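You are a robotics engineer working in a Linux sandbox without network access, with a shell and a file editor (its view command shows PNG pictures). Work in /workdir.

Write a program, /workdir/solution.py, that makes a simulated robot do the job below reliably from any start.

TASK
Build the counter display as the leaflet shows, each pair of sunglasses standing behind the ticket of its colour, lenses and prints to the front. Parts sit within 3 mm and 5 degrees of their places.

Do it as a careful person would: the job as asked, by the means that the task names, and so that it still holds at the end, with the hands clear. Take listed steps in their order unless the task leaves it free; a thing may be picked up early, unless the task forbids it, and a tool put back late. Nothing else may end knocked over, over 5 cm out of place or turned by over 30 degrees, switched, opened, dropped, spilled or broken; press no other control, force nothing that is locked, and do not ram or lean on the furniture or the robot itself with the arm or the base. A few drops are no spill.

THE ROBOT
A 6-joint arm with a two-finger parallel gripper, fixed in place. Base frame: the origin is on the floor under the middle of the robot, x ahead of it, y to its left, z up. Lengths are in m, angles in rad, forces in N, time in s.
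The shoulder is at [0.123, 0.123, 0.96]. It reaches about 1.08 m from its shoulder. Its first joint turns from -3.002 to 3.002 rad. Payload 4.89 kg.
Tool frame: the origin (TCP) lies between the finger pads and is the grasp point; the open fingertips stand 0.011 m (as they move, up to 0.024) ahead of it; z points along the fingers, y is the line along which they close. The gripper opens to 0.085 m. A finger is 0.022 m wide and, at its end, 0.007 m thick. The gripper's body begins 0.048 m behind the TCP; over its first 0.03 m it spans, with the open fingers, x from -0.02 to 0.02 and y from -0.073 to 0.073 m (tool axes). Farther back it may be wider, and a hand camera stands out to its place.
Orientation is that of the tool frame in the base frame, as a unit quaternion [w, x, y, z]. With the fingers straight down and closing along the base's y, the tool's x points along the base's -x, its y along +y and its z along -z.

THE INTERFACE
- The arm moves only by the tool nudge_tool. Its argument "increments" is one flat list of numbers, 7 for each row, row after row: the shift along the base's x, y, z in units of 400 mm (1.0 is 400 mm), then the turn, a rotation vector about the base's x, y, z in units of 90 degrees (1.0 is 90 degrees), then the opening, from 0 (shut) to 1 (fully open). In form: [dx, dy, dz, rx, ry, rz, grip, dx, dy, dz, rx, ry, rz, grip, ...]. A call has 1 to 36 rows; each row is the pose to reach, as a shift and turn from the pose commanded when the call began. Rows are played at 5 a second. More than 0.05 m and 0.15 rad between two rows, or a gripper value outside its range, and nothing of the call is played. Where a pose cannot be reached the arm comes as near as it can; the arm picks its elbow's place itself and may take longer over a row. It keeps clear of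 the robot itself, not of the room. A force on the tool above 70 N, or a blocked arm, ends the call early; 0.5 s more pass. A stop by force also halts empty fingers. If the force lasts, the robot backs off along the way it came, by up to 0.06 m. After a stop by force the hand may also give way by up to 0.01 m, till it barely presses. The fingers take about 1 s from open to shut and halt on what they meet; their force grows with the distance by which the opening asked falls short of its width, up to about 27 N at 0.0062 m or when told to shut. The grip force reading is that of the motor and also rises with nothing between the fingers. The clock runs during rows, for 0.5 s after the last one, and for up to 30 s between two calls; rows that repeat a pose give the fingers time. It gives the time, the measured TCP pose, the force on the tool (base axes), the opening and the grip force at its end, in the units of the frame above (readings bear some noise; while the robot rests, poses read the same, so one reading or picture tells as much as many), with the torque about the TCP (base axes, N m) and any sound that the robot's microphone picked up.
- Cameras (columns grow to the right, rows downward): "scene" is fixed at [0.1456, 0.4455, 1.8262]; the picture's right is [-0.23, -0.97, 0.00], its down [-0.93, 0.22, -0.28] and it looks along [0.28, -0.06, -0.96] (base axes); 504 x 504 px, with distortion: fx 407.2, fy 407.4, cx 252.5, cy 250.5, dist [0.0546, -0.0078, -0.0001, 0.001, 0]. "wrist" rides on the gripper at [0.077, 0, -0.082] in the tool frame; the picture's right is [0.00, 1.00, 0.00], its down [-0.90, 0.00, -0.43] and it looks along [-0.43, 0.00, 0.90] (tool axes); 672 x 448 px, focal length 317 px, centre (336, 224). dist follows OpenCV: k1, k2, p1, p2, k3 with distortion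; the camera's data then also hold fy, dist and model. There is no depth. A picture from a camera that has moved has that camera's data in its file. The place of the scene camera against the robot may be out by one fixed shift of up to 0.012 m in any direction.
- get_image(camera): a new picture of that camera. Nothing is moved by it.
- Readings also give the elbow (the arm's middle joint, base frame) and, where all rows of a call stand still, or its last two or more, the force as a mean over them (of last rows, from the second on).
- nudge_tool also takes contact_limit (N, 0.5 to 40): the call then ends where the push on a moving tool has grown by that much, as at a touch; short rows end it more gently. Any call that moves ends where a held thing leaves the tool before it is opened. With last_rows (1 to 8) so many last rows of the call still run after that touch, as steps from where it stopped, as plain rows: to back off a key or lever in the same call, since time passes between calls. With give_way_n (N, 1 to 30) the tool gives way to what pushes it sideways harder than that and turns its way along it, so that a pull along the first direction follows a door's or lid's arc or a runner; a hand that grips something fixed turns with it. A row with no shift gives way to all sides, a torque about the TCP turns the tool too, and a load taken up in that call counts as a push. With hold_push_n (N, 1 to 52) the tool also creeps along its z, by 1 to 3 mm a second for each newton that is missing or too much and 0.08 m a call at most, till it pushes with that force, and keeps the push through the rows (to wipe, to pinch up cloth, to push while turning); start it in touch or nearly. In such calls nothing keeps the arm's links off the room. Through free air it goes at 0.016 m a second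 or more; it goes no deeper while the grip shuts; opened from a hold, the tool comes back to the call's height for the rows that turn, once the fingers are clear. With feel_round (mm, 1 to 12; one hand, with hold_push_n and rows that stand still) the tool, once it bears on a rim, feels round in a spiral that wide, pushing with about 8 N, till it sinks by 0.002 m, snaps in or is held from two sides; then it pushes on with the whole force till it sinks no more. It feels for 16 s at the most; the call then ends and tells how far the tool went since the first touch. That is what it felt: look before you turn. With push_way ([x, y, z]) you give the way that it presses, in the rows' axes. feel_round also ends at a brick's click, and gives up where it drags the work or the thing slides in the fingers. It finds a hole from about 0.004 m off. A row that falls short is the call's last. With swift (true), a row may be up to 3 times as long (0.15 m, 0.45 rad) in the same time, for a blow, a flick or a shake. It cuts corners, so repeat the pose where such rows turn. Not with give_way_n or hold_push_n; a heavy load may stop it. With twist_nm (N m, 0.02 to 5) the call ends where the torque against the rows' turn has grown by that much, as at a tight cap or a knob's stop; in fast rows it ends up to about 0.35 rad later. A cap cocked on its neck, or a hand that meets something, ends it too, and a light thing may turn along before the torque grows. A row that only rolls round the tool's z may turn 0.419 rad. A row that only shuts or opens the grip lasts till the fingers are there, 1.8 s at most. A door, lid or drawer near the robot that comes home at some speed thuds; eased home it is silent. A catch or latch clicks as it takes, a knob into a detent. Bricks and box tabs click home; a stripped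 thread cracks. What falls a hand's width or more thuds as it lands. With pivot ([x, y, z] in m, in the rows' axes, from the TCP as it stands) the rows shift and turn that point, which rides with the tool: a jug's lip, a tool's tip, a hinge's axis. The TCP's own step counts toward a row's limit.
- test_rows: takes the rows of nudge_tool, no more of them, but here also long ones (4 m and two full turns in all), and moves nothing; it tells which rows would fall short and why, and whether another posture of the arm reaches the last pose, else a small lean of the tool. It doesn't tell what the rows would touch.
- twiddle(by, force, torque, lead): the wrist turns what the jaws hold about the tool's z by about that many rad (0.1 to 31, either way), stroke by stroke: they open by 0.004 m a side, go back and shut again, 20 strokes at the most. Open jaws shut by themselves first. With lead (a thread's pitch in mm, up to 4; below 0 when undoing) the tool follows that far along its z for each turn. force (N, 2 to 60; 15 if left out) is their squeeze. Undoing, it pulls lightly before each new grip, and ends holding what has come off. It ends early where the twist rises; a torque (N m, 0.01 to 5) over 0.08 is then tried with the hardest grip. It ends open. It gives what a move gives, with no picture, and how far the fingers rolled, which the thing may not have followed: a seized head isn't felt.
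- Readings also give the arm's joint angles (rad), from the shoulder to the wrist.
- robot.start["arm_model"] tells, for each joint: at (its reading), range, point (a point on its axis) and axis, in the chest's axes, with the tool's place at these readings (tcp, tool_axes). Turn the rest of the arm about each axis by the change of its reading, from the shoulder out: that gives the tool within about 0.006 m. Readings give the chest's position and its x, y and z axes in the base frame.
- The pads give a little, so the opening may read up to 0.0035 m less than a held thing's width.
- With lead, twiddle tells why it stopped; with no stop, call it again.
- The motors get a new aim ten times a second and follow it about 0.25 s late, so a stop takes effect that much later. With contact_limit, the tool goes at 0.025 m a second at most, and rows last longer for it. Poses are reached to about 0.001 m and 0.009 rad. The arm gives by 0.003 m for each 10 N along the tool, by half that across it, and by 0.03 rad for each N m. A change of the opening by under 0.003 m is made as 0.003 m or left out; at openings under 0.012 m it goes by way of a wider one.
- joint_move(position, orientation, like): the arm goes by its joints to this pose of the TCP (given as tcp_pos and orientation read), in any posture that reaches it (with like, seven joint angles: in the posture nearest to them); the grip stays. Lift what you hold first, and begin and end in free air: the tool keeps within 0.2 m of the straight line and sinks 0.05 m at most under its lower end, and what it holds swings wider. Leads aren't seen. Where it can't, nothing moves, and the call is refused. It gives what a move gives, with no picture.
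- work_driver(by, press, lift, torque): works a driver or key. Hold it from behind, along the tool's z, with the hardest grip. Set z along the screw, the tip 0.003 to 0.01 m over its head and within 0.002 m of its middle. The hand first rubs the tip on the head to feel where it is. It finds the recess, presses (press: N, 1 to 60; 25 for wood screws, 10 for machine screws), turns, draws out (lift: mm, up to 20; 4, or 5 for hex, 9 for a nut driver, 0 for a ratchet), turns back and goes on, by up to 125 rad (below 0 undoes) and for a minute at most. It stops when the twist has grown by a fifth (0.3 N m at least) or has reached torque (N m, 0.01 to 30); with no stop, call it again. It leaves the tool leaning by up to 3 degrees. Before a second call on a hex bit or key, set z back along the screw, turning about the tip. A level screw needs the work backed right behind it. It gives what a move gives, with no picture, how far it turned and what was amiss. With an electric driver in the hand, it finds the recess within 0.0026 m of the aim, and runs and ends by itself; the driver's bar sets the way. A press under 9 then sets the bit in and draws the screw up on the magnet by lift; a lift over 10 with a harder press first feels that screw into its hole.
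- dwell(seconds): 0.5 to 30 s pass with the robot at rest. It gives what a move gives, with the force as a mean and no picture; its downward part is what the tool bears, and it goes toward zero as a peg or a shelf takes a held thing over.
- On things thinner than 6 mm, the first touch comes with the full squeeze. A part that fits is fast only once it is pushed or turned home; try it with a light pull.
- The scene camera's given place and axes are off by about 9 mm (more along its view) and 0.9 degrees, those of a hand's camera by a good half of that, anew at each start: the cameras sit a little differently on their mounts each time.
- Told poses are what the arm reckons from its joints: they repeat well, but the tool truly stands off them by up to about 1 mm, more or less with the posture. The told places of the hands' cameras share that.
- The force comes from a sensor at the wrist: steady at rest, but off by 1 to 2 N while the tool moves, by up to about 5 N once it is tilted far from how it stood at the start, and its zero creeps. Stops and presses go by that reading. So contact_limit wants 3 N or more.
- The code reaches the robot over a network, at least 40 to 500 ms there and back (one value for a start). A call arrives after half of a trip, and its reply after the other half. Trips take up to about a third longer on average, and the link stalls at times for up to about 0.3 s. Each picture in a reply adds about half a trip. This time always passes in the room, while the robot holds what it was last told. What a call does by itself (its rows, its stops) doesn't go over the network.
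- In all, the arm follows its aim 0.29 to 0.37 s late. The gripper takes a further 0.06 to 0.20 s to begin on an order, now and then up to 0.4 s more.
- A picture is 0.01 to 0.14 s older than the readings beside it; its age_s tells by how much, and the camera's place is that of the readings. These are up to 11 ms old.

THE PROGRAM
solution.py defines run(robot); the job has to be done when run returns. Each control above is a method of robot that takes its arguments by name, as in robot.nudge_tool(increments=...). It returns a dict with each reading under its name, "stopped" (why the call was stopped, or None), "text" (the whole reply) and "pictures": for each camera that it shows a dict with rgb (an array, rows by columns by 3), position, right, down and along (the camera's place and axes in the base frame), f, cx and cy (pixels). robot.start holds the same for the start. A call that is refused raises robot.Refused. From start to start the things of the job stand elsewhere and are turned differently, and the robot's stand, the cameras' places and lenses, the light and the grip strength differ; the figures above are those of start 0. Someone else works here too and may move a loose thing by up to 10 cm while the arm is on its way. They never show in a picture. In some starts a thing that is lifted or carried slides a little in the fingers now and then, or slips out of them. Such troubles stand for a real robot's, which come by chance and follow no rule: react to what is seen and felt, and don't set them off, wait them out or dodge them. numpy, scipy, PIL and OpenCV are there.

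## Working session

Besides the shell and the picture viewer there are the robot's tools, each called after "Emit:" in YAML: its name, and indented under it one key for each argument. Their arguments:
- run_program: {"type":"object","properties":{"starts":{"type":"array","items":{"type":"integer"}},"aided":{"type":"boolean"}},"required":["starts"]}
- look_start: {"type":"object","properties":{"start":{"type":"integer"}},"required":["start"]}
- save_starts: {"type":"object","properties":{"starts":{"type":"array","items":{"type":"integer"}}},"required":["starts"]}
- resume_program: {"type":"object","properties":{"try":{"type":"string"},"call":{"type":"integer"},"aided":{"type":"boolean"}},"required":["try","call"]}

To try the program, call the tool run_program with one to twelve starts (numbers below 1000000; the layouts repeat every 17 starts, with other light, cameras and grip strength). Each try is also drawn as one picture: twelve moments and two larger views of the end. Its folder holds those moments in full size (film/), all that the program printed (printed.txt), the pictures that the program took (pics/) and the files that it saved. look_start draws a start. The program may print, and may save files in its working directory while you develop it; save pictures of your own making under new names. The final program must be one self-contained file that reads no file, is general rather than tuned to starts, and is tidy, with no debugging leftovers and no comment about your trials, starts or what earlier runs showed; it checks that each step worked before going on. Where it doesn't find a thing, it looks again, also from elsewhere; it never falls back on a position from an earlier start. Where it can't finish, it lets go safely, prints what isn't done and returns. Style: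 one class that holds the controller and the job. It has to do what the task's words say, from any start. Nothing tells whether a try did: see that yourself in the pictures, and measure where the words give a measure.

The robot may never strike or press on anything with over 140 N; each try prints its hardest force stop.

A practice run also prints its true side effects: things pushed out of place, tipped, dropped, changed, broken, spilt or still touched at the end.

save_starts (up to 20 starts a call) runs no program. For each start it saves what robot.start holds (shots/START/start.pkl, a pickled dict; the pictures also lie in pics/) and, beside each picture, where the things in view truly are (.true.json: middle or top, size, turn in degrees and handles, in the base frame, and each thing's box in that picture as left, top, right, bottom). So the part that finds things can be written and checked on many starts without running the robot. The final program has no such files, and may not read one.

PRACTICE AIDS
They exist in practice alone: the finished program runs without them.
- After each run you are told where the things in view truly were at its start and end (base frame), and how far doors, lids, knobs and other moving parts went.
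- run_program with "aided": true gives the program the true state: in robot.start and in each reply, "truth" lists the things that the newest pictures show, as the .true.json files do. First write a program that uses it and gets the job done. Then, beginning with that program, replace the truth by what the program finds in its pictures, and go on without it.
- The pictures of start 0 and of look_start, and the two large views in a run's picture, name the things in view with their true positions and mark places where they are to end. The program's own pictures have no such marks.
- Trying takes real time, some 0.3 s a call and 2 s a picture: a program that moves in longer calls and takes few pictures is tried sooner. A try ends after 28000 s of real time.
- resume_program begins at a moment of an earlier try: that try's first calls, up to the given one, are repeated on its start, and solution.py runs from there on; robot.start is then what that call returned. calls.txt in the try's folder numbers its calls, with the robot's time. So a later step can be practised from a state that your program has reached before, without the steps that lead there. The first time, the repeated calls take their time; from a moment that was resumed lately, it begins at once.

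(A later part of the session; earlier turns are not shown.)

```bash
            view.tones[name] = np.clip(np.minimum(tint - lo, hi - tint) / soft + 0.5, 0, 1).prod(2).astype(np.float32)
        return view.tones[name]

    def visible(self, view, form, T, others=()):
        """The edge points of a shape at T that a view shows: indices, pixels and normals."""
        camera = self.camera(view)
        M = inv(camera) @ T
        C = apply(M, form.P)
        uv = pixels(view, C)
        along = pixels(view, apply(M, form.P + form.D)) - uv
        length = np.linalg.norm(along, axis=1)
        ok = (C[:, 2] > 20) & in_picture(view, uv) & (length * C[:, 2] / view.f > 0.15)
        screens = [(T, form.boxes, -0.25), (view.tool, view.hand, 1.5)]
        for U, boxes, margin in screens + [(thing.T, thing.form.boxes, 0.5) for thing in others]:
            back = inv(U)
            ok[ok] = ~hidden(apply(back, camera[:3, 3]), apply(back @ T, form.P[ok]), boxes, margin)
        along = along[ok] / length[ok, None]
        return np.flatnonzero(ok), uv[ok], along[:, ::-1] * (-1, 1)

    def search(self, form, T, views, spans, steps, others=(), about=None):
        """The pose on a grid round T (shifts and turns in the frame 'about', else its own) that the edges bear out best."""
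        about = T if about is None else about
        axes = [np.arange(-round(a / b), round(a / b) + 1) * b if a else [0] for a, b in zip(spans, steps)]
        poses = about @ twist(np.array(list(itertools.product(*axes)))) @ inv(about) @ T
        total, count = np.zeros(len(poses)), 0
        for view in views:
            index, _, normal = self.visible(view, form, T, others)
            keep = slice(None, None, len(index) // 160 + 1)
            index, normal = index[keep], normal[keep]
            if len(index) < 5:
                continue
            M = (inv(self.camera(view)) @ poses).astype(np.float32)
            C = form.P[index].astype(np.float32) @ M[:, :3, :3].transpose(0, 2, 1) + M[:, None, :3, 3]
            blur = float(np.clip(round(0.9 * steps[0] * view.f / np.median(C[0, :, 2])) / 2, 1, 6))
            weights = np.c_[normal[:, 0] ** 2, 2 * normal[:, 0] * normal[:, 1], normal[:, 1] ** 2].astype(np.float32)
            S = sample(slopes(view, blur), pixels(view, C))
            across = np.maximum((S * weights).sum(-1), 0)
            strength = np.sqrt(np.maximum(2 * across - S[..., 0] - S[..., 2], 0))
            total += (strength / (strength + 0.08)).sum(1)
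            count += len(index)
        return (poses[np.argmax(total)], total.max() / count) if count else (T, 0.0)

    def adjust(self, sightings, sigma, reaches=(3, 2, 2, 1.5)):
        """Fits x, of spread sigma, so that shapes lie on the pictures' edges.

        A sighting holds a view, a shape, the shape's pose in that camera's frame as a function of x,
        and the things that may hide it.
        """
        sigma = np.add(sigma, 1e-6)
        x = np.zeros(len(sigma))
        for reach in reaches:
            rows = []
            for view, form, place, others in sightings:
                index, uv, normal = self.visible(view, form, self.camera(view) @ place(x), others)
                if len(index):
                    offset, strength = edge_offsets(view, uv, normal, reach)
                    nudged = np.array([place(x + e) for e in np.diag(sigma * 1e-3)])
                    moved = pixels(view, form.P[index] @ nudged[:, :3, :3].transpose(0, 2, 1) + nudged[:, None, :3, 3])
                    rows.append(np.c_[-offset, ramp(strength, 0.02, 0.1), ((moved - uv) * normal).sum(2).T / 1e-3])
            if not rows:
                return Record(x=x, good=0.0, count=0, spread=sigma)
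            rows = np.vstack(rows)
            r, trust, J, u = rows[:, 0], rows[:, 1], rows[:, 2:], np.zeros(len(x))
            for _ in range(4):
                w = trust / (1 + ((r + J @ u) / (0.3 * reach)) ** 2) ** 2
                H = (J.T * w) @ J + np.eye(len(x))
                u = -np.linalg.solve(H, J.T @ (w * r) + x / sigma)
            x, r = x + u * sigma, r + J @ u
        return Record(x=x, good=np.mean((abs(r) < 0.47 * reach) & (trust > 0.2)), count=len(r),
                      spread=np.sqrt(np.diag(inv(H))) * sigma)

    def fit(self, form, T, views, sigma, others=(), about=None):
        """The pose near T, within the spreads sigma in the frame 'about' or its own, that fits the views' edges."""
        about = T if about is None else about
        rest = inv(about) @ T
        scale = np.clip(0.8 * views[-1].f / apart(self.camera(views[-1]), T @ pose(z=form.size[2])) ** 1.0, 1, 1.6)
        result = self.adjust([(view, form, lambda x, M=inv(self.camera(view)) @ about: M @ twist(x) @ rest, others)
                              for view in views], sigma, np.array([3, 2, 2, 1.5]) * scale)
        result.T = about @ twist(result.x) @ rest
        DBG.fit(self, form, result, views, others)
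        return result

    def fit_colour(self, colour, T, views, sigma, about=None):
        """The pose near T at which the views show most of a pair of sunglasses in its colour."""
        about = T if about is None else about
        points, sigma, x = apply(inv(about) @ T, GLASSES.P), np.add(sigma, 1e-6), np.zeros(6)
        for blur in (3.0, 1.5):
            shown = []
            for view in views:
                M, ok = inv(self.camera(view)) @ about, self.project(view, about @ twist(x), points)[1]
                if ok.sum() > 20:
                    width = blur * view.f / np.median(apply(M, points[ok])[:, 2])
                    shown.append((view, M, points[ok], cv2.GaussianBlur(self.tone(view, colour), (0, 0), width)))
            if not shown:
                return Record(T=T, x=x, good=0.0, count=0)

            def cover(x):
                return np.concatenate([sample(image, pixels(v, apply(M @ twist(x), P))) for v, M, P, image in shown])

            unit = np.minimum(sigma, (1, 1, 1, 0.03, 0.015, 0.015))
            x = unit * minimize(lambda u: 0.002 * ((u * unit / sigma) ** 2).sum() - cover(u * unit).mean(), x / unit,
                                method="L-BFGS-B", options=dict(eps=0.1, maxiter=25)).x
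        result = Record(T=about @ twist(x) @ inv(about) @ T, x=x, good=cover(x).mean(), count=len(cover(x)))
        DBG.fit(self, GLASSES, result, views, ())
        return result

    def plan_map(self, views, images, frame, size, cell):
        """The views' images laid onto the level plane of a frame, and averaged."""
        X, Y = np.meshgrid(*[np.arange(-s / 2, s / 2, cell) for s in size])
        P = apply(frame, np.stack([X, Y, 0 * X], -1).reshape(-1, 3))
        total, weight = np.zeros(len(P), np.float32), np.zeros(len(P), np.float32)
        for view, image in zip(views, images):
            eye = self.camera(view)[:3, 3]
            uv, ok = self.project(view, np.eye(4), P)
            w = ((eye[2] - frame[2, 3]) / np.linalg.norm(P[ok] - eye, axis=1)) ** 4
            total[ok] += w * sample(image, uv[ok])
            weight[ok] += w
        return (total / np.maximum(weight, 0.02)).reshape(X.shape)

    def bars(self, form, views, images, frame, size, count):
        """Poses and scores of the places on the table, within a rectangle, that look most like a shape from above."""
        cell = 2.0 if form.bar[0] < 50 else 4.0
        frame = pose(*frame[:2, 3], self.table, yaw_of(frame))
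        found = find_bars(self.plan_map(views, images, raised(frame, form.level), size, cell), cell, *form.bar, count)
        return [(frame @ pose(c * cell - size[0] / 2, r * cell - size[1] / 2, 0, yaw), score) for c, r, yaw, score in found]

    def best_views(self, views, form, T, count=3):
        """The views that show most of a thing, and from closest."""
        def worth(view):
            return self.project(view, T, form.P[::5])[1].mean() ** 2 / apart(self.camera(view), T)
        return sorted(views, key=worth)[-count:]

    def refine(self, form, T, views, colour=None, others=(), span=8.0):
        """Fits a thing that stands on the table near T, whichever way round it is turned."""
        flips = [T, T @ pose(yaw=np.pi)] if form.sided else [T]
        if form is GLASSES:
            return max((self.fit_colour(colour, U, views, (span, span, 0, 0, 0, 0.2)) for U in flips), key=lambda r: r.good)
        radius = form.size[:2].max() / 2
        spans, steps = (span, span, 0, 0, 0, min(span / radius, np.pi / 4)), (2, 2, 1, 1, 1, min(2 / radius, 0.15))
        T = max((self.search(form, U, views, spans, steps, others) for U in flips), key=lambda r: r[1])[0]
        return self.fit(form, T, views, (3, 3, 0.5, 0.002, 0.002, 3 / radius), others)

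    def find(self, form, views, frame, size, count, colour=None, others=()):
        """Up to so many things of one form that stand on the table within a rectangle, the surest first."""
        found = []
        for T, score in self.bars(form, views, [self.tone(v, colour or form.tone) for v in views], frame, size, count + 8):
            if score > 0.15 and len(found) < count + 2 and not any(overlap(form, T, other) for other in others):
                seen = self.refine(form, T, self.best_views(views, form, T), colour, others)
                if self.convincing(form, seen):
                    found.append(Record(form=form, colour=colour, T=seen.T, on=None, worth=seen.good * score))
        kept = []
        for thing in sorted(found, key=lambda thing: -thing.worth):
            if not any(overlap(form, thing.T, other) for other in kept):
                kept.append(thing)
        return kept[:count]

    @staticmethod
    def convincing(form, seen):
        return seen.count >= 20 and seen.good > (0.3 if form is GLASSES else 0.45)

    def lettered(self, thing, view):
        """Whether the long face of a thing that the view shows bears a print, and whether that is its front."""
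        front = apply(inv(thing.T), self.camera(view)[:3, 3])[1] < 0
        half, low, high = thing.form.lettering
        X, Z = np.meshgrid(np.arange(-half, half, 0.5), np.arange(low, high, 0.5))
        uv, ok = self.project(view, thing.T, np.stack([X, 0 * X + thing.form.size[1] * (0.5 - front), Z], -1))
        face = np.log(sample(view.smooth, uv)[:, ok.all(0)] + 30)
        if face.shape[1] < 20:
            raise Setback(f"the {thing.form.name}'s face is out of sight")
        contrast = (cv2.GaussianBlur(face, (0, 0), 1.0) - cv2.blur(face, (21, 1))).std((0, 1)).max()
        DBG("lettering", thing.form.name, thing.colour, contrast, front)
        return contrast > 0.04, front

E
cat > part3.py <<'E'
    # ------------------------------------------------------------ taking stock

    def spot_base(self, view, frame, size):
        """The base's rough pose, from the colour of its wood."""
        tint = tints(view.smooth)
        usual = np.median(tint[tint[..., 2] > np.percentile(tint[..., 2], 60)], axis=0)
        wood = ramp(tint[..., 0] - usual[0], 0.08, 0.25) * ramp(tint[..., 2] - usual[2], -1.8, -1.4)
        return self.bars(BASE, [view], [wood.astype(np.float32)], frame, size, 1)[0][0]

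    def calibrate(self, scene):
        """Looks at the base from several sides and finds its pose, the table's colour and the hand camera's true mount."""
        rough = self.spot_base(scene, pose(600, 300), (1200, 1800))
        heading = yaw_of(rough) + np.sign(rough[:2, 1] @ (rough[:2, 3] - self.arm.root[:2])) * np.pi / 2
        self.fixtures = [solids(pose(*rough[:3, 3], heading - np.pi / 2), np.array([block(2000, 700, -50, 150)]))]
        views, sightings = [], []
        for swing, pitch, roll, distance in ((0, -5, 0, 340), (-90, -5, 0, 330), (-30, -5, 30, 300), (0, 30, 0, 300),
                                             (30, -5, -30, 300), (90, -5, 0, 330), (0, 0, 0, 270)):
            view = self.look(apply(rough, (0, 0, 22)), distance, heading + swing * DEG, pitch * DEG, roll * DEG)
            if not views:
                rough = self.spot_base(view, rough, (600, 450))
            tries = [self.search(BASE, rough @ pose(yaw=flip), [view], (20, 20, 24, 0, 0, 3 * DEG), (4, 4, 8, 1, 1, 1.5 * DEG))
                     for flip in ((0,) if views else (0, np.pi))]
            tries = [self.search(BASE, T, [view], (4, 4, 6, 0, 0, DEG), (1, 1, 2, 1, 1, 0.5 * DEG)) for T, _ in tries]
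            seen = self.fit(BASE, max(tries, key=lambda t: t[1])[0], [view], (5, 5, 5, 0.02, 0.02, 0.02))
            view.slopes.clear()
            if seen.good > 0.55:
                views.append(view)
                sightings.append(inv(self.camera(view)) @ seen.T)
                rough = pose(*seen.T[:3, 3], yaw_of(seen.T))
        if len(views) < 5:
            raise Setback("the base was not found")

        def misses(x):
            return np.concatenate([(pixels(v, apply(inv(v.tool @ self.eye @ twist(x[4:])) @ rough @ pose(*x[:4]), BASE.P[::20]))
                                    - pixels(v, apply(M, BASE.P[::20]))).ravel() for v, M in zip(views, sightings)])

        x = least_squares(misses, np.zeros(10), x_scale=(5, 5, 5, 0.02, 5, 5, 5, 0.01, 0.01, 0.01), loss="soft_l1").x
        self.eye = self.eye @ twist(x[4:])
        self.base = Record(form=BASE, colour=None, T=rough @ pose(*x[:4]), on=None)
        self.table, self.heading, self.things = self.base.T[2, 3], heading, [self.base]
        around = np.array([a + s * np.subtract(b, a) for a, b in rim(400, 224, 0) for s in np.linspace(0, 1, 30)])
        shown = [(view, *self.project(view, self.base.T, around)) for view in views]
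        self.cast = np.median(np.vstack([tints(sample(view.smooth, uv[ok])) for view, uv, ok in shown]), axis=0)
        return views

    def fit_mount(self, things, views):
        """Refines the hand camera's mount, the table's height and the poses of things that rest on it, all at once."""
        def rest(x, i):
            return things[i].T @ pose(x[7 + 3 * i], x[8 + 3 * i], x[6], x[9 + 3 * i])

        for thing in things:
            thing.T = pose(*thing.T[:2, 3], self.table, yaw_of(thing.T))
        x = self.adjust([(view, thing.form, lambda x, v=view, i=i: inv(v.tool @ self.eye @ twist(x[:6])) @ rest(x, i), ())
                         for view in views for i, thing in enumerate(things)],
                        (5, 5, 5, 0.01, 0.01, 0.01, 3) + (5, 5, 0.02) * len(things), (5, 4, 3, 2, 1.5)).x
        self.eye, self.table = self.eye @ twist(x[:6]), self.table + x[6]
        for i, thing in enumerate(things):
            thing.T = rest(x, i)

    def read_leaflet(self, bench):
        """Finds the leaflet's plan; gives its pose and the colour that it shows over each post."""
        for across in (130, 20, 240, -100, -220):
            view = self.look(apply(bench, (across, 195, 45)), 310, self.heading, 30 * DEG)
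            tries = [T if T[:2, 0] @ bench[:2, 0] > 0 else T @ pose(yaw=np.pi) for T, _ in
                     self.bars(PLAN, [view], [self.tone(view, "wood")], bench @ pose(across, 230), (500, 220), 4)]
            T, score = max((self.search(PLAN, T, [view], (16, 20, 0, 0, 0, 0.2), (2, 2, 1, 1, 1, 0.03)) for T in tries),
                           key=lambda t: t[1])
            seen = self.fit(PLAN, T, [view], (3, 3, 1, 0.02, 0.005, 0.03))
            if seen.good > 0.7 and seen.count > 0.6 * len(PLAN.P):
                break
        else:
            raise Setback("the leaflet's plan was not found")
        view = self.look(apply(seen.T, (0, 0, 45)), 220, yaw_of(seen.T) + np.pi / 2, 35 * DEG)
        T = self.fit(PLAN, seen.T, [view], (3, 3, 1, 0.02, 0.005, 0.03)).T @ SHEET
        spots = [(x, y) for y in (-56, 16) for x in (-85, 85)]
        patch = np.array([(x, y, 0) for x in range(-70, 71, 2) for y in range(-12, 13, 2)])
        tint = np.array([tints(sample(view.smooth, self.project(view, T, (patch + (*spot, 0)) * PLAN_SCALE)[0]))[:, :2].mean(0)
                         for spot in spots])
        hue = dict(zip(COLOURS, np.array([(0.9, 0.45), (0.2, -1), (-0.4, 0.9), (-0.85, -0.5)])))
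        order = max(itertools.permutations(COLOURS), key=lambda names: sum(t @ hue[n] for t, n in zip(tint, names)))
        DBG("plan", order, tint - tint.mean(0))
        return T, dict(zip(spots, order))

    def fill_racks(self, views):
        """Finds the parts that stand in the racks."""
        for rack in [t for t in self.things if t.form in (POST_RACK, TICKET_RACK, STAND)]:
            if any(t.on is rack for t in self.things):
                continue
            slots = {POST_RACK: [[(form, pose(x, 0, 6, np.pi / 2)) for form in (UPRIGHT, TALL_POST, SHORT_POST)]
                                 for x in range(-125, 126, 50)],
                     TICKET_RACK: [[(TICKET, pose(x, 0, 5))] for x in (-90, -30, 30, 90)],
                     STAND: [[(MIRROR, pose(z=5))]]}[rack.form]
            for slot in slots:
                parts = [Record(form=form, colour=None, T=rack.T @ at, on=rack, slot=at) for form, at in slot]
                part, seen = max(((part, self.fit_seated(part, self.best_views(views, part.form, part.T))) for part in parts),
                                 key=lambda pair: pair[1].good)
                if seen.good > 0.5 or part.form is MIRROR:
                    part.T = seen.T
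                    if part.form is TICKET:
                        strip = [(x, 0, 22) for x in range(-14, 15, 2)]
                        shown = [(v, *self.project(v, part.T, strip)) for v in self.best_views(views, TICKET, part.T)]
                        part.colour = max(COLOURS, key=lambda c: sum(sample(self.tone(v, c), uv)[ok].sum() for v, uv, ok in shown))
                    self.things.append(part)

    def fit_seated(self, part, views, span=1.0):
        """Fits a part that stands in a hole or slot, where it may lean."""
        others = self.around(part)
        T = part.on.T @ part.slot
        about = T @ pose(z=7)
        if part.form is MIRROR:
            T = self.search(MIRROR, T, views, (3, 0, 0, 0.07, 0, 0.012), (1, 1, 1, 0.007, 1, 0.012), others, about)[0]
            return self.fit(MIRROR, T, views, (1, 0.5, 0.5, 0.02, 0.001, 0.01), others, about)
        step = min(1 / part.form.size[2], 0.04)
        lean = 0.08 if part.form is TICKET else 0.02
        T = self.search(part.form, T, views, (span, span, 0, lean, 0.02, 0), (1, 1, 1, step, step, 1), others, about)[0]
        return self.fit(part.form, T, views, (0.6, 0.6, 0.4, lean / 2, 0.01, 0.02), others, about)

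    def around(self, thing):
        return [t for t in self.things if t is not thing and apart(t.T, thing.T) < 330]

    def missing(self):
        wanted = [(POST_RACK, None, 1), (TICKET_RACK, None, 1), (STAND, None, 1), (HEADER, None, 1), (CRADLE, None, 4),
                  *((GLASSES, colour, 1) for colour in COLOURS), (UPRIGHT, None, 2), (TALL_POST, None, 2), (MIRROR, None, 1),
                  *((TICKET, colour, 1) for colour in COLOURS), (SHORT_POST, None, 2)]
        counts = [(form, colour, n - sum(t.form is form and t.colour == colour for t in self.things)) for form, colour, n in wanted]
        return [entry for entry in counts if entry[2] > 0]

    def take_stock(self):
        """Calibrates the camera, reads the leaflet and finds every part."""
        scene = self.make_view(self.robot.start["pictures"]["scene"], False)
        self.move(raised(self.tool, max(0, self.table + 290 - self.tool[2, 3])))
        try:
            views = self.calibrate(scene)
        except Setback:
            self.travel(self.within_reach(pose(380, -150, self.table + 320) @ DOWN))
            views = self.calibrate(self.picture("scene"))
        bench = pose(*self.base.T[:3, 3], self.heading - np.pi / 2)
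        self.fixtures = [solids(bench, np.array([block(2000, 700, -50, 0), block(700, 330, 0, 215, 560, -100),
                                                 block(700, 700, 0, 190, -560, 0), block(700, 370, 0, 215, 560, 200)]))]
        sheet, colours = self.read_leaflet(bench)
        self.fixtures.append(solids(sheet, LEAFLET))
        stations = ((-400, 80, 20), (-420, -150, 20), (-130, -190, 0), (130, -190, 0), (330, -150, 0), (520, -130, -20), (420, 70, -20))
        for shift, pitch in ((0, 5), (90, 20), (-70, -10)):
            views += [self.look(apply(bench, (u + shift * np.sign(u), v, 20)), 400, self.heading + swing * DEG, pitch * DEG)
                      for u, v, swing in stations]
            for stage in ((POST_RACK, TICKET_RACK, STAND, HEADER, CRADLE), (GLASSES, SHORT_POST)):
                for form, colour, count in self.missing():
                    if form in stage:
                        self.things += self.find(form, views, bench @ pose(0, -20), (1300, 720), count, colour, self.things)
                if STAND in stage:
                    self.fit_mount([t for t in self.things if t.form in (BASE, POST_RACK, TICKET_RACK, HEADER, CRADLE)], views)
                    self.fill_racks(views)
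                for view in views:
                    view.slopes.clear()
            if not self.missing():
                break
        else:
            raise Setback("not found: " + ", ".join(f"{colour or ''} {form.name}".strip() for form, colour, _ in self.missing()))
        across = np.concatenate([apply(inv(bench) @ t.T, t.form.P)[:, 0] for t in self.things])
        self.fixtures = [solids(raised(bench, self.table - bench[2, 3]),
                                np.array([block(2000, 800, -50, -6), block(400, 800, 0, 220, across.max() + 290),
                                          block(400, 800, 0, 120, across.min() - 320)])), solids(sheet, LEAFLET)]
        self.list_seats(colours)
        DBG("stock", [(t.form.name, t.colour, (inv(bench) @ t.T)[:2, 3].round()) for t in self.things])

    def list_seats(self, colours):
        """The seats in the leaflet's order: the part that each takes, on what, where, and how deep it goes in."""
        def seat(form, on, at, depth, colour=None):
            self.seats.append(Record(form=form, colour=colour, on=on, at=at, depth=depth, part=None))
            return self.seats[-1]

        uprights = [seat(UPRIGHT, [], pose(x, 74, 6), 16) for x in (-75, 75)]
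        mirror = seat(MIRROR, uprights, pose(0, 74, 22), 150)
        seat(HEADER, uprights + [mirror], pose(0, 74, 162), 10)
        posts = {(x, y): seat(form, [], pose(x, y, 6), 16) for form, y in ((TALL_POST, 16), (SHORT_POST, -56)) for x in (-85, 85)}
        cradles = {spot: seat(CRADLE, [posts[spot]], posts[spot].at @ pose(0, -6, posts[spot].form.boxes[0, 1, 2]), 10)
                   for spot in colours}
        for form, at, depth in ((TICKET, pose(0, -19.5, 15), 7), (GLASSES, pose(0, 6, 16), 6)):
            for spot, cradle in cradles.items():
                seat(form, [cradle], cradle.at @ at, depth, colours[spot])

    # ------------------------------------------------------------ keeping track

    def shift(self, thing, T):
        """Notes a thing's new pose; what stands on it goes along."""
        change = T @ inv(thing.T)
        for other in self.things:
            if other is thing or other.on is thing:
                other.T = change @ other.T

    def locate(self, thing, views, trust=True):
        """Finds a thing that stands on the table again, also if it was moved; tells whether it is in sight."""
        others = self.around(thing)
        seen = self.refine(thing.form, thing.T, views, thing.colour, others, 4.0)
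        if self.convincing(thing.form, seen):
            if trust or apart(seen.T, thing.T) > 4:
                self.shift(thing, seen.T)
            return True
        found = self.find(thing.form, views, thing.T, np.add(thing.form.bar[0], (260, 260)), 1, thing.colour,
                          [t for t in others if t.on is not thing])
        DBG("moved?", thing.form.name, thing.colour, seen.good, seen.count, [apart(f.T, thing.T) for f in found])
        for match in found:
            turned = not thing.form.sided and match.T[:2, 0] @ thing.T[:2, 0] < 0
            self.shift(thing, match.T @ pose(yaw=np.pi * turned))
        return bool(found)

    def sight(self, part):
        """Looks at a part and its neighbours, until the part is found."""
        carrier = part.on or part
        for distance, swing, pitch in ((230, 0, 5), (340, 0, 5), (330, -50, 15), (330, 50, -10)):
            top = apply(part.T, (0, 0, 0.7 * part.form.size[2]))
            view = self.look(top, distance, self.bearing(part.T) + swing * DEG, pitch * DEG)
            found = self.locate(carrier, [view])
            for other in self.things:
                if other.on is None and other is not carrier and self.project(view, other.T, other.form.P)[1].mean() > 0.8:
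                    self.locate(other, [view], trust=False)
            if found and part.on:
                seen = self.fit_seated(part, [view])
                found = self.convincing(part.form, seen) or part.form is MIRROR
                part.T = seen.T if found else part.T
            if found:
                return view
        raise Setback(f"the {part.form.name} was not found")

    def read_front(self, part):
        """Turns a part's own frame so that its print is on the front."""
        heading = yaw_of(part.T) + np.sign(part.T[:2, 1] @ (part.T[:2, 3] - self.arm.root[:2])) * np.pi / 2
        view = self.look(apply(part.T, (0, 0, 15)), 190, heading - np.pi / 2, 0.0, 38 * DEG)
        printed, front = self.lettered(part, view)
        if printed != front:
            part.T = part.T @ pose(yaw=np.pi)
            if part.on:
                part.slot = part.slot @ pose(yaw=np.pi)

    # ------------------------------------------------------------ handling

    def grasps(self, part):
        """Each way to hold a part: its cost, the tool's pose in the part's frame, and the width between the jaws."""
        found = []
        for rank, (yaw, x, y, z, past) in enumerate(part.form.grips):
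            width = part.form.size[0 if yaw else 1] - 2 * abs(y)
            for tilt, flip in itertools.product(range(-56, 57, 8), (0, 180)):
                G = (pose(x, y, z, (yaw + flip) * DEG) @ turn("y", tilt * DEG) @ DOWN @ pose(z=past - fingertip(width)))
                if gaps(*solids(G, hand_boxes(width)[6:]), *solids(np.eye(4), part.form.boxes)).min() > 1:
                    found.append((abs(tilt) / 8 + (tilt / 30) ** 2 + abs(x) / 6 + 0.6 * (rank % 2) + yaw / 180, G, width))
        return sorted(found, key=lambda grasp: grasp[0])

    def approach_cost(self, T, gap, part, supports, lift):
        """What it costs to come down onto the tool pose T and rise from it; infinite where that can't be done."""
        ends = np.array([T, raised(T, lift)])
        if not self.reaches(ends).all():
            return np.inf
        way = self.within_reach([raised(T, dz) for dz in (0, 8, 20, 35, 50, 70, 90, 120)])
        room = self.clearance(way, gap, [t for t in self.things if t is not part and t not in supports]).min()
        if supports:
            boxes = [np.concatenate(p) for p in zip(*(solids(t.T, t.form.boxes) for t in supports))]
            room = min(room, gaps(*solids(T, hand_boxes(gap)), *boxes).min() + 4)
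        spare = self.posture(ends).spare.min()
        return np.inf if room < 1.5 or T[2, 3] < self.table else 40 / room + 0.1 * max(25 - spare, 0)

    def plan_grasp(self, part, seat):
        """The best grasp for taking a part from where it is to its seat, or None."""
        best = None
        goals = [self.base.T @ seat.at @ pose(yaw=2 * np.pi * k / part.form.turns) for k in range(part.form.turns)]
        lift = 30 + (part.on.form.size[2] - part.slot[2, 3] if part.on else 0)
        for cost, G, width in self.grasps(part):
            if best and cost + 1.4 > best.cost:
                break
            if not self.reaches(part.T @ G):
                continue
            supports = [self.base] + [s.part for s in seat.on if s.form is CRADLE]
            placing, k = min((self.approach_cost(goal @ G, width + 7, part, supports, seat.depth + 12), k)
                             for k, goal in enumerate(goals))
            if best and cost + placing > best.cost or np.isinf(placing):
                continue
            for slack, toll in ((22, 0), (14, 1), (8, 3)):
                total = cost + placing + toll + self.approach_cost(part.T @ G, width + slack, part, [part.on] if part.on else [], lift)
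                if np.isfinite(total) and (best is None or total < best.cost):
                    best = Record(cost=total, G=G, width=width, opening=width + slack, lift=lift,
                                  turn=pose(yaw=2 * np.pi * k / part.form.turns))
        DBG("grasp", part.form.name, best and (best.cost, best.G[:3, 3], np.degrees(np.arccos(-best.G[2, 2])), best.opening))
        return best

    def pick(self, part, grasp, first_view):
        """Takes a part and lifts it clear."""
        self.opening = grasp.opening
        above = part.form.size[2] - apply(grasp.G, (0, 0, fingertip(grasp.opening)))[2] + 22
        self.travel(self.within_reach(raised(part.T @ grasp.G, above)))
        view = self.picture()
        if part.on:
            seen = self.fit(part.form, part.T, [view], (1.2, 1.2, 0.3, 0.004, 0.004, 0.02), self.around(part))
        elif part.form is GLASSES:
            seen = self.fit_colour(part.colour, part.T, [first_view, view], (2, 2, 0, 0, 0, 0.05))
        else:
            seen = self.fit(part.form, part.T, [view], (2, 2, 0.3, 0, 0, 4 / part.form.size[0]), self.around(part))
        if not self.convincing(part.form, seen) and part.form is not MIRROR:
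            raise Setback(f"the {part.form.name} is no longer where it was")
        part.T = seen.T
        T = part.T @ grasp.G
        self.move(self.within_reach(raised(T, above - 14)), 8.0)
        if not self.move(T, 4.0, contact_limit=8) and apart(self.tool, T) > 2:
            self.move(self.within_reach(raised(T, above)))
            raise Setback(f"the fingers met something on their way round the {part.form.name}")
        self.set_opening(0)
        DBG("gripped", self.gap, grasp.width, self.force)
        if not grasp.width - 5 < self.gap < grasp.width + 3 or self.gap < 0.6 * grasp.width - 1:
            self.set_opening(grasp.opening)
            self.move(self.within_reach(raised(T, above)))
            raise Setback(f"the fingers missed the {part.form.name}")
        self.held, self.grip, part.width = part, inv(grasp.G), grasp.width
        up = part.T[:3, 2] if part.on else np.array([0, 0, 1.0])
        part.on = None
        self.move(shifted(self.tool, up * grasp.lift), 6.0)

    def fit_held(self, view):
        """Measures how the part sits in the fingers, where it may have slid or swung."""
        part, T = self.held, view.tool @ self.grip
        pads = view.tool @ pose(z=fingertip(part.width) - 9)
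        if part.form is GLASSES:
            seen = self.fit_colour(part.colour, T, [view], (3, 1, 3, 0.02, 0.08, 0.02), pads)
        else:
            seen = self.fit(part.form, T, [view], (1.5, 0.5, 1.0, 0.003, 0.015, 0.003), (), pads)
        DBG("held", part.form.name, seen.good, seen.count, seen.x[:3], np.degrees(seen.x[3:]))
        if self.convincing(part.form, seen):
            self.grip = inv(view.tool) @ seen.T
        part.T = view.tool @ self.grip

    def measure_seat(self, seat, view):
        """The pose that a part takes in its seat, from what the picture shows of the base and of the parts beneath."""
        seen = self.fit(BASE, self.base.T, [view], (1.5, 1.5, 0.5, 0, 0, 0.004), self.around(self.base))
        DBG("base", seen.good, seen.count, seen.x[:3], np.degrees(seen.x[5]))
        if self.convincing(BASE, seen):
            self.shift(self.base, seen.T)
        goal = self.base.T @ seat.at
        carriers = [s for s in seat.on if s.form is not MIRROR]
        offsets = []
        for below in carriers:
            part = below.part
            lean = 0.01 if part.form is not CRADLE else 0.005
            seen = self.fit(part.form, part.T, [view], (0.7, 0.7, 0.4, lean, lean, 0.015), self.around(part))
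            if self.convincing(part.form, seen):
                part.T = seen.T
            DBG("carrier", part.form.name, seen.good, seen.count, (inv(self.base.T @ below.at) @ part.T)[:3, 3], np.degrees(rotvec(inv(self.base.T @ below.at) @ part.T)))
            if part.form is CRADLE:
                return part.T @ inv(below.at) @ seat.at
            top = (0, 0, part.form.size[2])
            offsets.append(apply(part.T, top) - apply(self.base.T @ below.at, top))
        return shifted(goal, np.mean(offsets, axis=0) * (1, 1, 0)) if offsets else goal

    def insert(self, seat, goal):
        """Lowers the held part into its seat by feel, trying beside the aim where it lands on the rim."""
        home = goal @ inv(self.grip)
        ring = [(0, 0), (1, 0), (-1, 0), (0, 1), (0, -1), (1, 1), (-1, -1), (1, -1), (-1, 1), (2, 0), (-2, 0), (0, 2), (0, -2)]
        for dx, dy in ring:
            aim = shifted(home, goal[:3, :2] @ (1.2 * dx, 1.2 * dy))
            self.move(raised(aim, seat.depth + 3), 4.0)
            heights = np.r_[np.arange(seat.depth + 2, max(seat.depth - 12, 8), -1.2), np.arange(seat.depth - 12, 8, -4),
                            np.arange(min(8, seat.depth + 2), -6, -1.2)]
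            self.play([raised(aim, h) for h in heights], contact_limit=8)
            left = self.tool[2, 3] - home[2, 3]
            DBG("insert", dx, dy, left, self.force, (inv(goal) @ self.tool @ self.grip)[:3, 3])
            if left < min(0.5 * seat.depth, 8):
                return
            self.move(raised(self.tool, seat.depth + 3 - left), 4.0)
        raise Setback(f"the {seat.form.name} did not go into its seat")

    def place(self, seat, grasp):
        """Carries the held part to its seat, puts it in and lets go."""
        part = self.held
        self.fit_held(self.picture())
        self.travel(raised(self.base.T @ seat.at @ grasp.turn @ inv(self.grip), seat.depth + 10))
        view = self.picture()
        self.fit_held(view)
        self.insert(seat, self.measure_seat(seat, view) @ grasp.turn)
        part.T, part.on, seat.part, self.held = self.tool @ self.grip @ inv(grasp.turn), self.base, part, None
        part.slot = seat.at
        self.set_opening(max(part.width + 7, 13))
        above = part.form.size[2] - apply(grasp.G, (0, 0, fingertip(self.opening)))[2] + 18
        self.move(self.within_reach(raised(self.tool, above)), 8.0)
        view = self.picture()
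        if part.form is GLASSES:
            seen = self.fit_colour(part.colour, part.T, [view], (2, 2, 0.5, 0.02, 0.01, 0.03))
        else:
            seen = self.fit(part.form, part.T, [view], (1, 1, 1, 0.01, 0.01, 0.02), self.around(part))
        DBG("placed", part.form.name, seen.good, seen.count, (inv(self.base.T @ seat.at) @ seen.T)[:3, 3], np.degrees(rotvec(inv(self.base.T @ seat.at) @ seen.T)))
        if self.convincing(part.form, seen):
            part.T = seen.T

    def fill(self, seat):
        """Brings a part of the right kind to a seat."""
        parts = [t for t in self.things if t.form is seat.form and t.colour == seat.colour and t.on is not self.base]
        part = min(parts, key=lambda t: self.radius(t.T))
        DBG("=====", seat.form.name, seat.colour, seat.at[:3, 3])
        view = self.sight(part)
        if part.form.lettering:
            self.read_front(part)
        grasp = self.plan_grasp(part, seat)
        if grasp is None:
            raise Setback(f"no grasp was found for the {part.form.name}")
        self.pick(part, grasp, view)
        self.place(seat, grasp)

    def build(self):
        try:
            self.take_stock()
            for seat in self.seats:
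                for attempt in range(3):
                    try:
                        self.fill(seat)
                        break
                    except Setback as setback:
                        DBG("SETBACK", setback)
                        if self.held or attempt == 2:
                            raise
            self.look(apply(self.base.T, (0, 0, 80)), 380, self.heading, 35 * DEG)
        except Setback as setback:
            print("Not done:", setback)


def run(robot):
    DisplayBuilder(robot).build()
E
cat > dbg.py <<'E'
import numpy as np,pickle,time
class D:
    f=None;robot=None;fits=None;echo=False
    def start(s,robot): s.f=open('dbg.txt','w');s.robot=robot;s.fits=open('fits.pkl','wb');s.t=time.time()
    def fmt(s,x):
        if isinstance(x,np.ndarray): return '['+' '.join(s.fmt(v) for v in x)+']'
        if isinstance(x,(list,tuple)): return '('+' '.join(s.fmt(v) for v in x)+')'
        if isinstance(x,(float,np.floating)): return ('%.2f'%x if abs(x)<10 else '%.1f'%x)
        return str(x)
    def __call__(s,*a):
        t='#%d '%(s.robot.n if s.robot else 0)+' '.join(s.fmt(x) for x in a)
        if s.f: s.f.write(t+'\n');s.f.flush()
        if s.echo: print(t)
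    def move(s,c,goal,options):
        r=c.reading
        if r['stopped'] or 'out of reach' in r['text'] or 'sound' in r['text'] or 'heard' in r['text']:
            s('  move',r['stopped'],c.tool[:3,3]-goal[:3,3],'gap',c.gap,'F',c.force,[l for l in r['text'].split('\n') if 'reach' in l or 'sound' in l or 'heard' in l])
    def view(s,c,v): v.n=s.robot.n if s.robot else 0
    def fit(s,c,form,res,views,others):
        if s.fits: pickle.dump(dict(n=s.robot.n,form=form.name,T=res.T,good=res.good,count=res.count,eye=c.eye,views=[v.n for v in views],others=[(o.form.name,o.T) for o in others]),s.fits);s.fits.flush()
DBG=D()
E
cat > mk.sh <<'E'
cat /workdir/part1.py /workdir/part2.py /workdir/part3.py > /workdir/main.py
E
sh mk.sh
cat > solution.py <<'E'
import sys; sys.path.insert(0,'/workdir')
import main,dbg
from rec import Rec
def run(robot):
    robot=Rec(robot); dbg.DBG.start(robot)
    main.run(robot)
E
python3 -c "import main"; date
```

```text
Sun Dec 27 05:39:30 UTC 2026
```

Emit:
run_program:
  starts: [23]

```text
start 23: the program ran to its end; ended at 860 s after 370 calls; force stops 0; side effects: none; picture: runs/007_start23/film.png
truly, at the start (base frame, m): display base middle [0.561, 0.522, 0.751], turned -45.0 degrees; short post middle [0.647, 0.299, 0.763], turned -81.0 degrees; display cradle middle [0.217, 0.601, 0.751], turned 127.0 degrees; blue ticket middle [0.462, 0.322, 0.757], turned -50.0 degrees; blue sunglasses middle [0.779, 0.276, 0.764], turned -53.0 degrees; short post middle [0.683, 0.12, 0.763], turned -121.0 degrees; display cradle middle [0.282, 0.663, 0.751], turned -44.0 degrees; yellow ticket middle [0.424, 0.368, 0.757], turned -50.0 degrees; yellow sunglasses middle [0.828, 0.355, 0.764], turned -51.0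 degrees; tall post middle [0.835, 0.144, 0.794], turned -40.0 degrees; display cradle middle [0.36, 0.717, 0.751], turned -51.0 degrees; pink ticket middle [0.386, 0.414, 0.757], turned -50.0 degrees; pink sunglasses middle [0.608, 0.189, 0.764], turned 98.0 degrees; tall post middle [0.867, 0.182, 0.794], turned -40.0 degrees; display cradle middle [0.556, 0.862, 0.751], turned -162.0 degrees; green ticket middle [0.501, 0.276, 0.757], turned -50.0 degrees
truly, at the end (base frame, m): display base middle [0.561, 0.522, 0.751], turned -45.0 degrees; display cradle middle [0.456, 0.536, 0.793], turned -45.0 degrees; blue ticket middle [0.441, 0.521, 0.806], turned -45.0 degrees; blue sunglasses middle [0.459, 0.534, 0.822], turned -45.0 degrees; display cradle middle [0.578, 0.418, 0.793], turned -45.0 degrees; yellow ticket middle [0.563, 0.403, 0.808], turned -45.0 degrees; yellow sunglasses middle [0.828, 0.355, 0.764], turned -51.0 degrees; display cradle middle [0.508, 0.589, 0.843], turned -45.0 degrees; pink ticket middle [0.493, 0.574, 0.858], turned -45.0 degrees; pink sunglasses middle [0.608, 0.189, 0.764], turned 98.0 degrees; display cradle middle [0.626, 0.465, 0.843], turned -45.0 degrees; green ticket middle [0.611, 0.45, 0.86], turned -44.0 degrees; green sunglasses middle [0.727, 0.232, 0.764], turned -43.0 degrees; grooved upright middle [0.56, 0.627, 0.829], turned 135.0 degrees; grooved upright middle [0.667, 0.521, 0.829], turned 135.0 degrees; acrylic mirror middle [0.612, 0.574, 0.831], turned -45.0 degrees
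Not done: no grasp was found for the sunglasses
```

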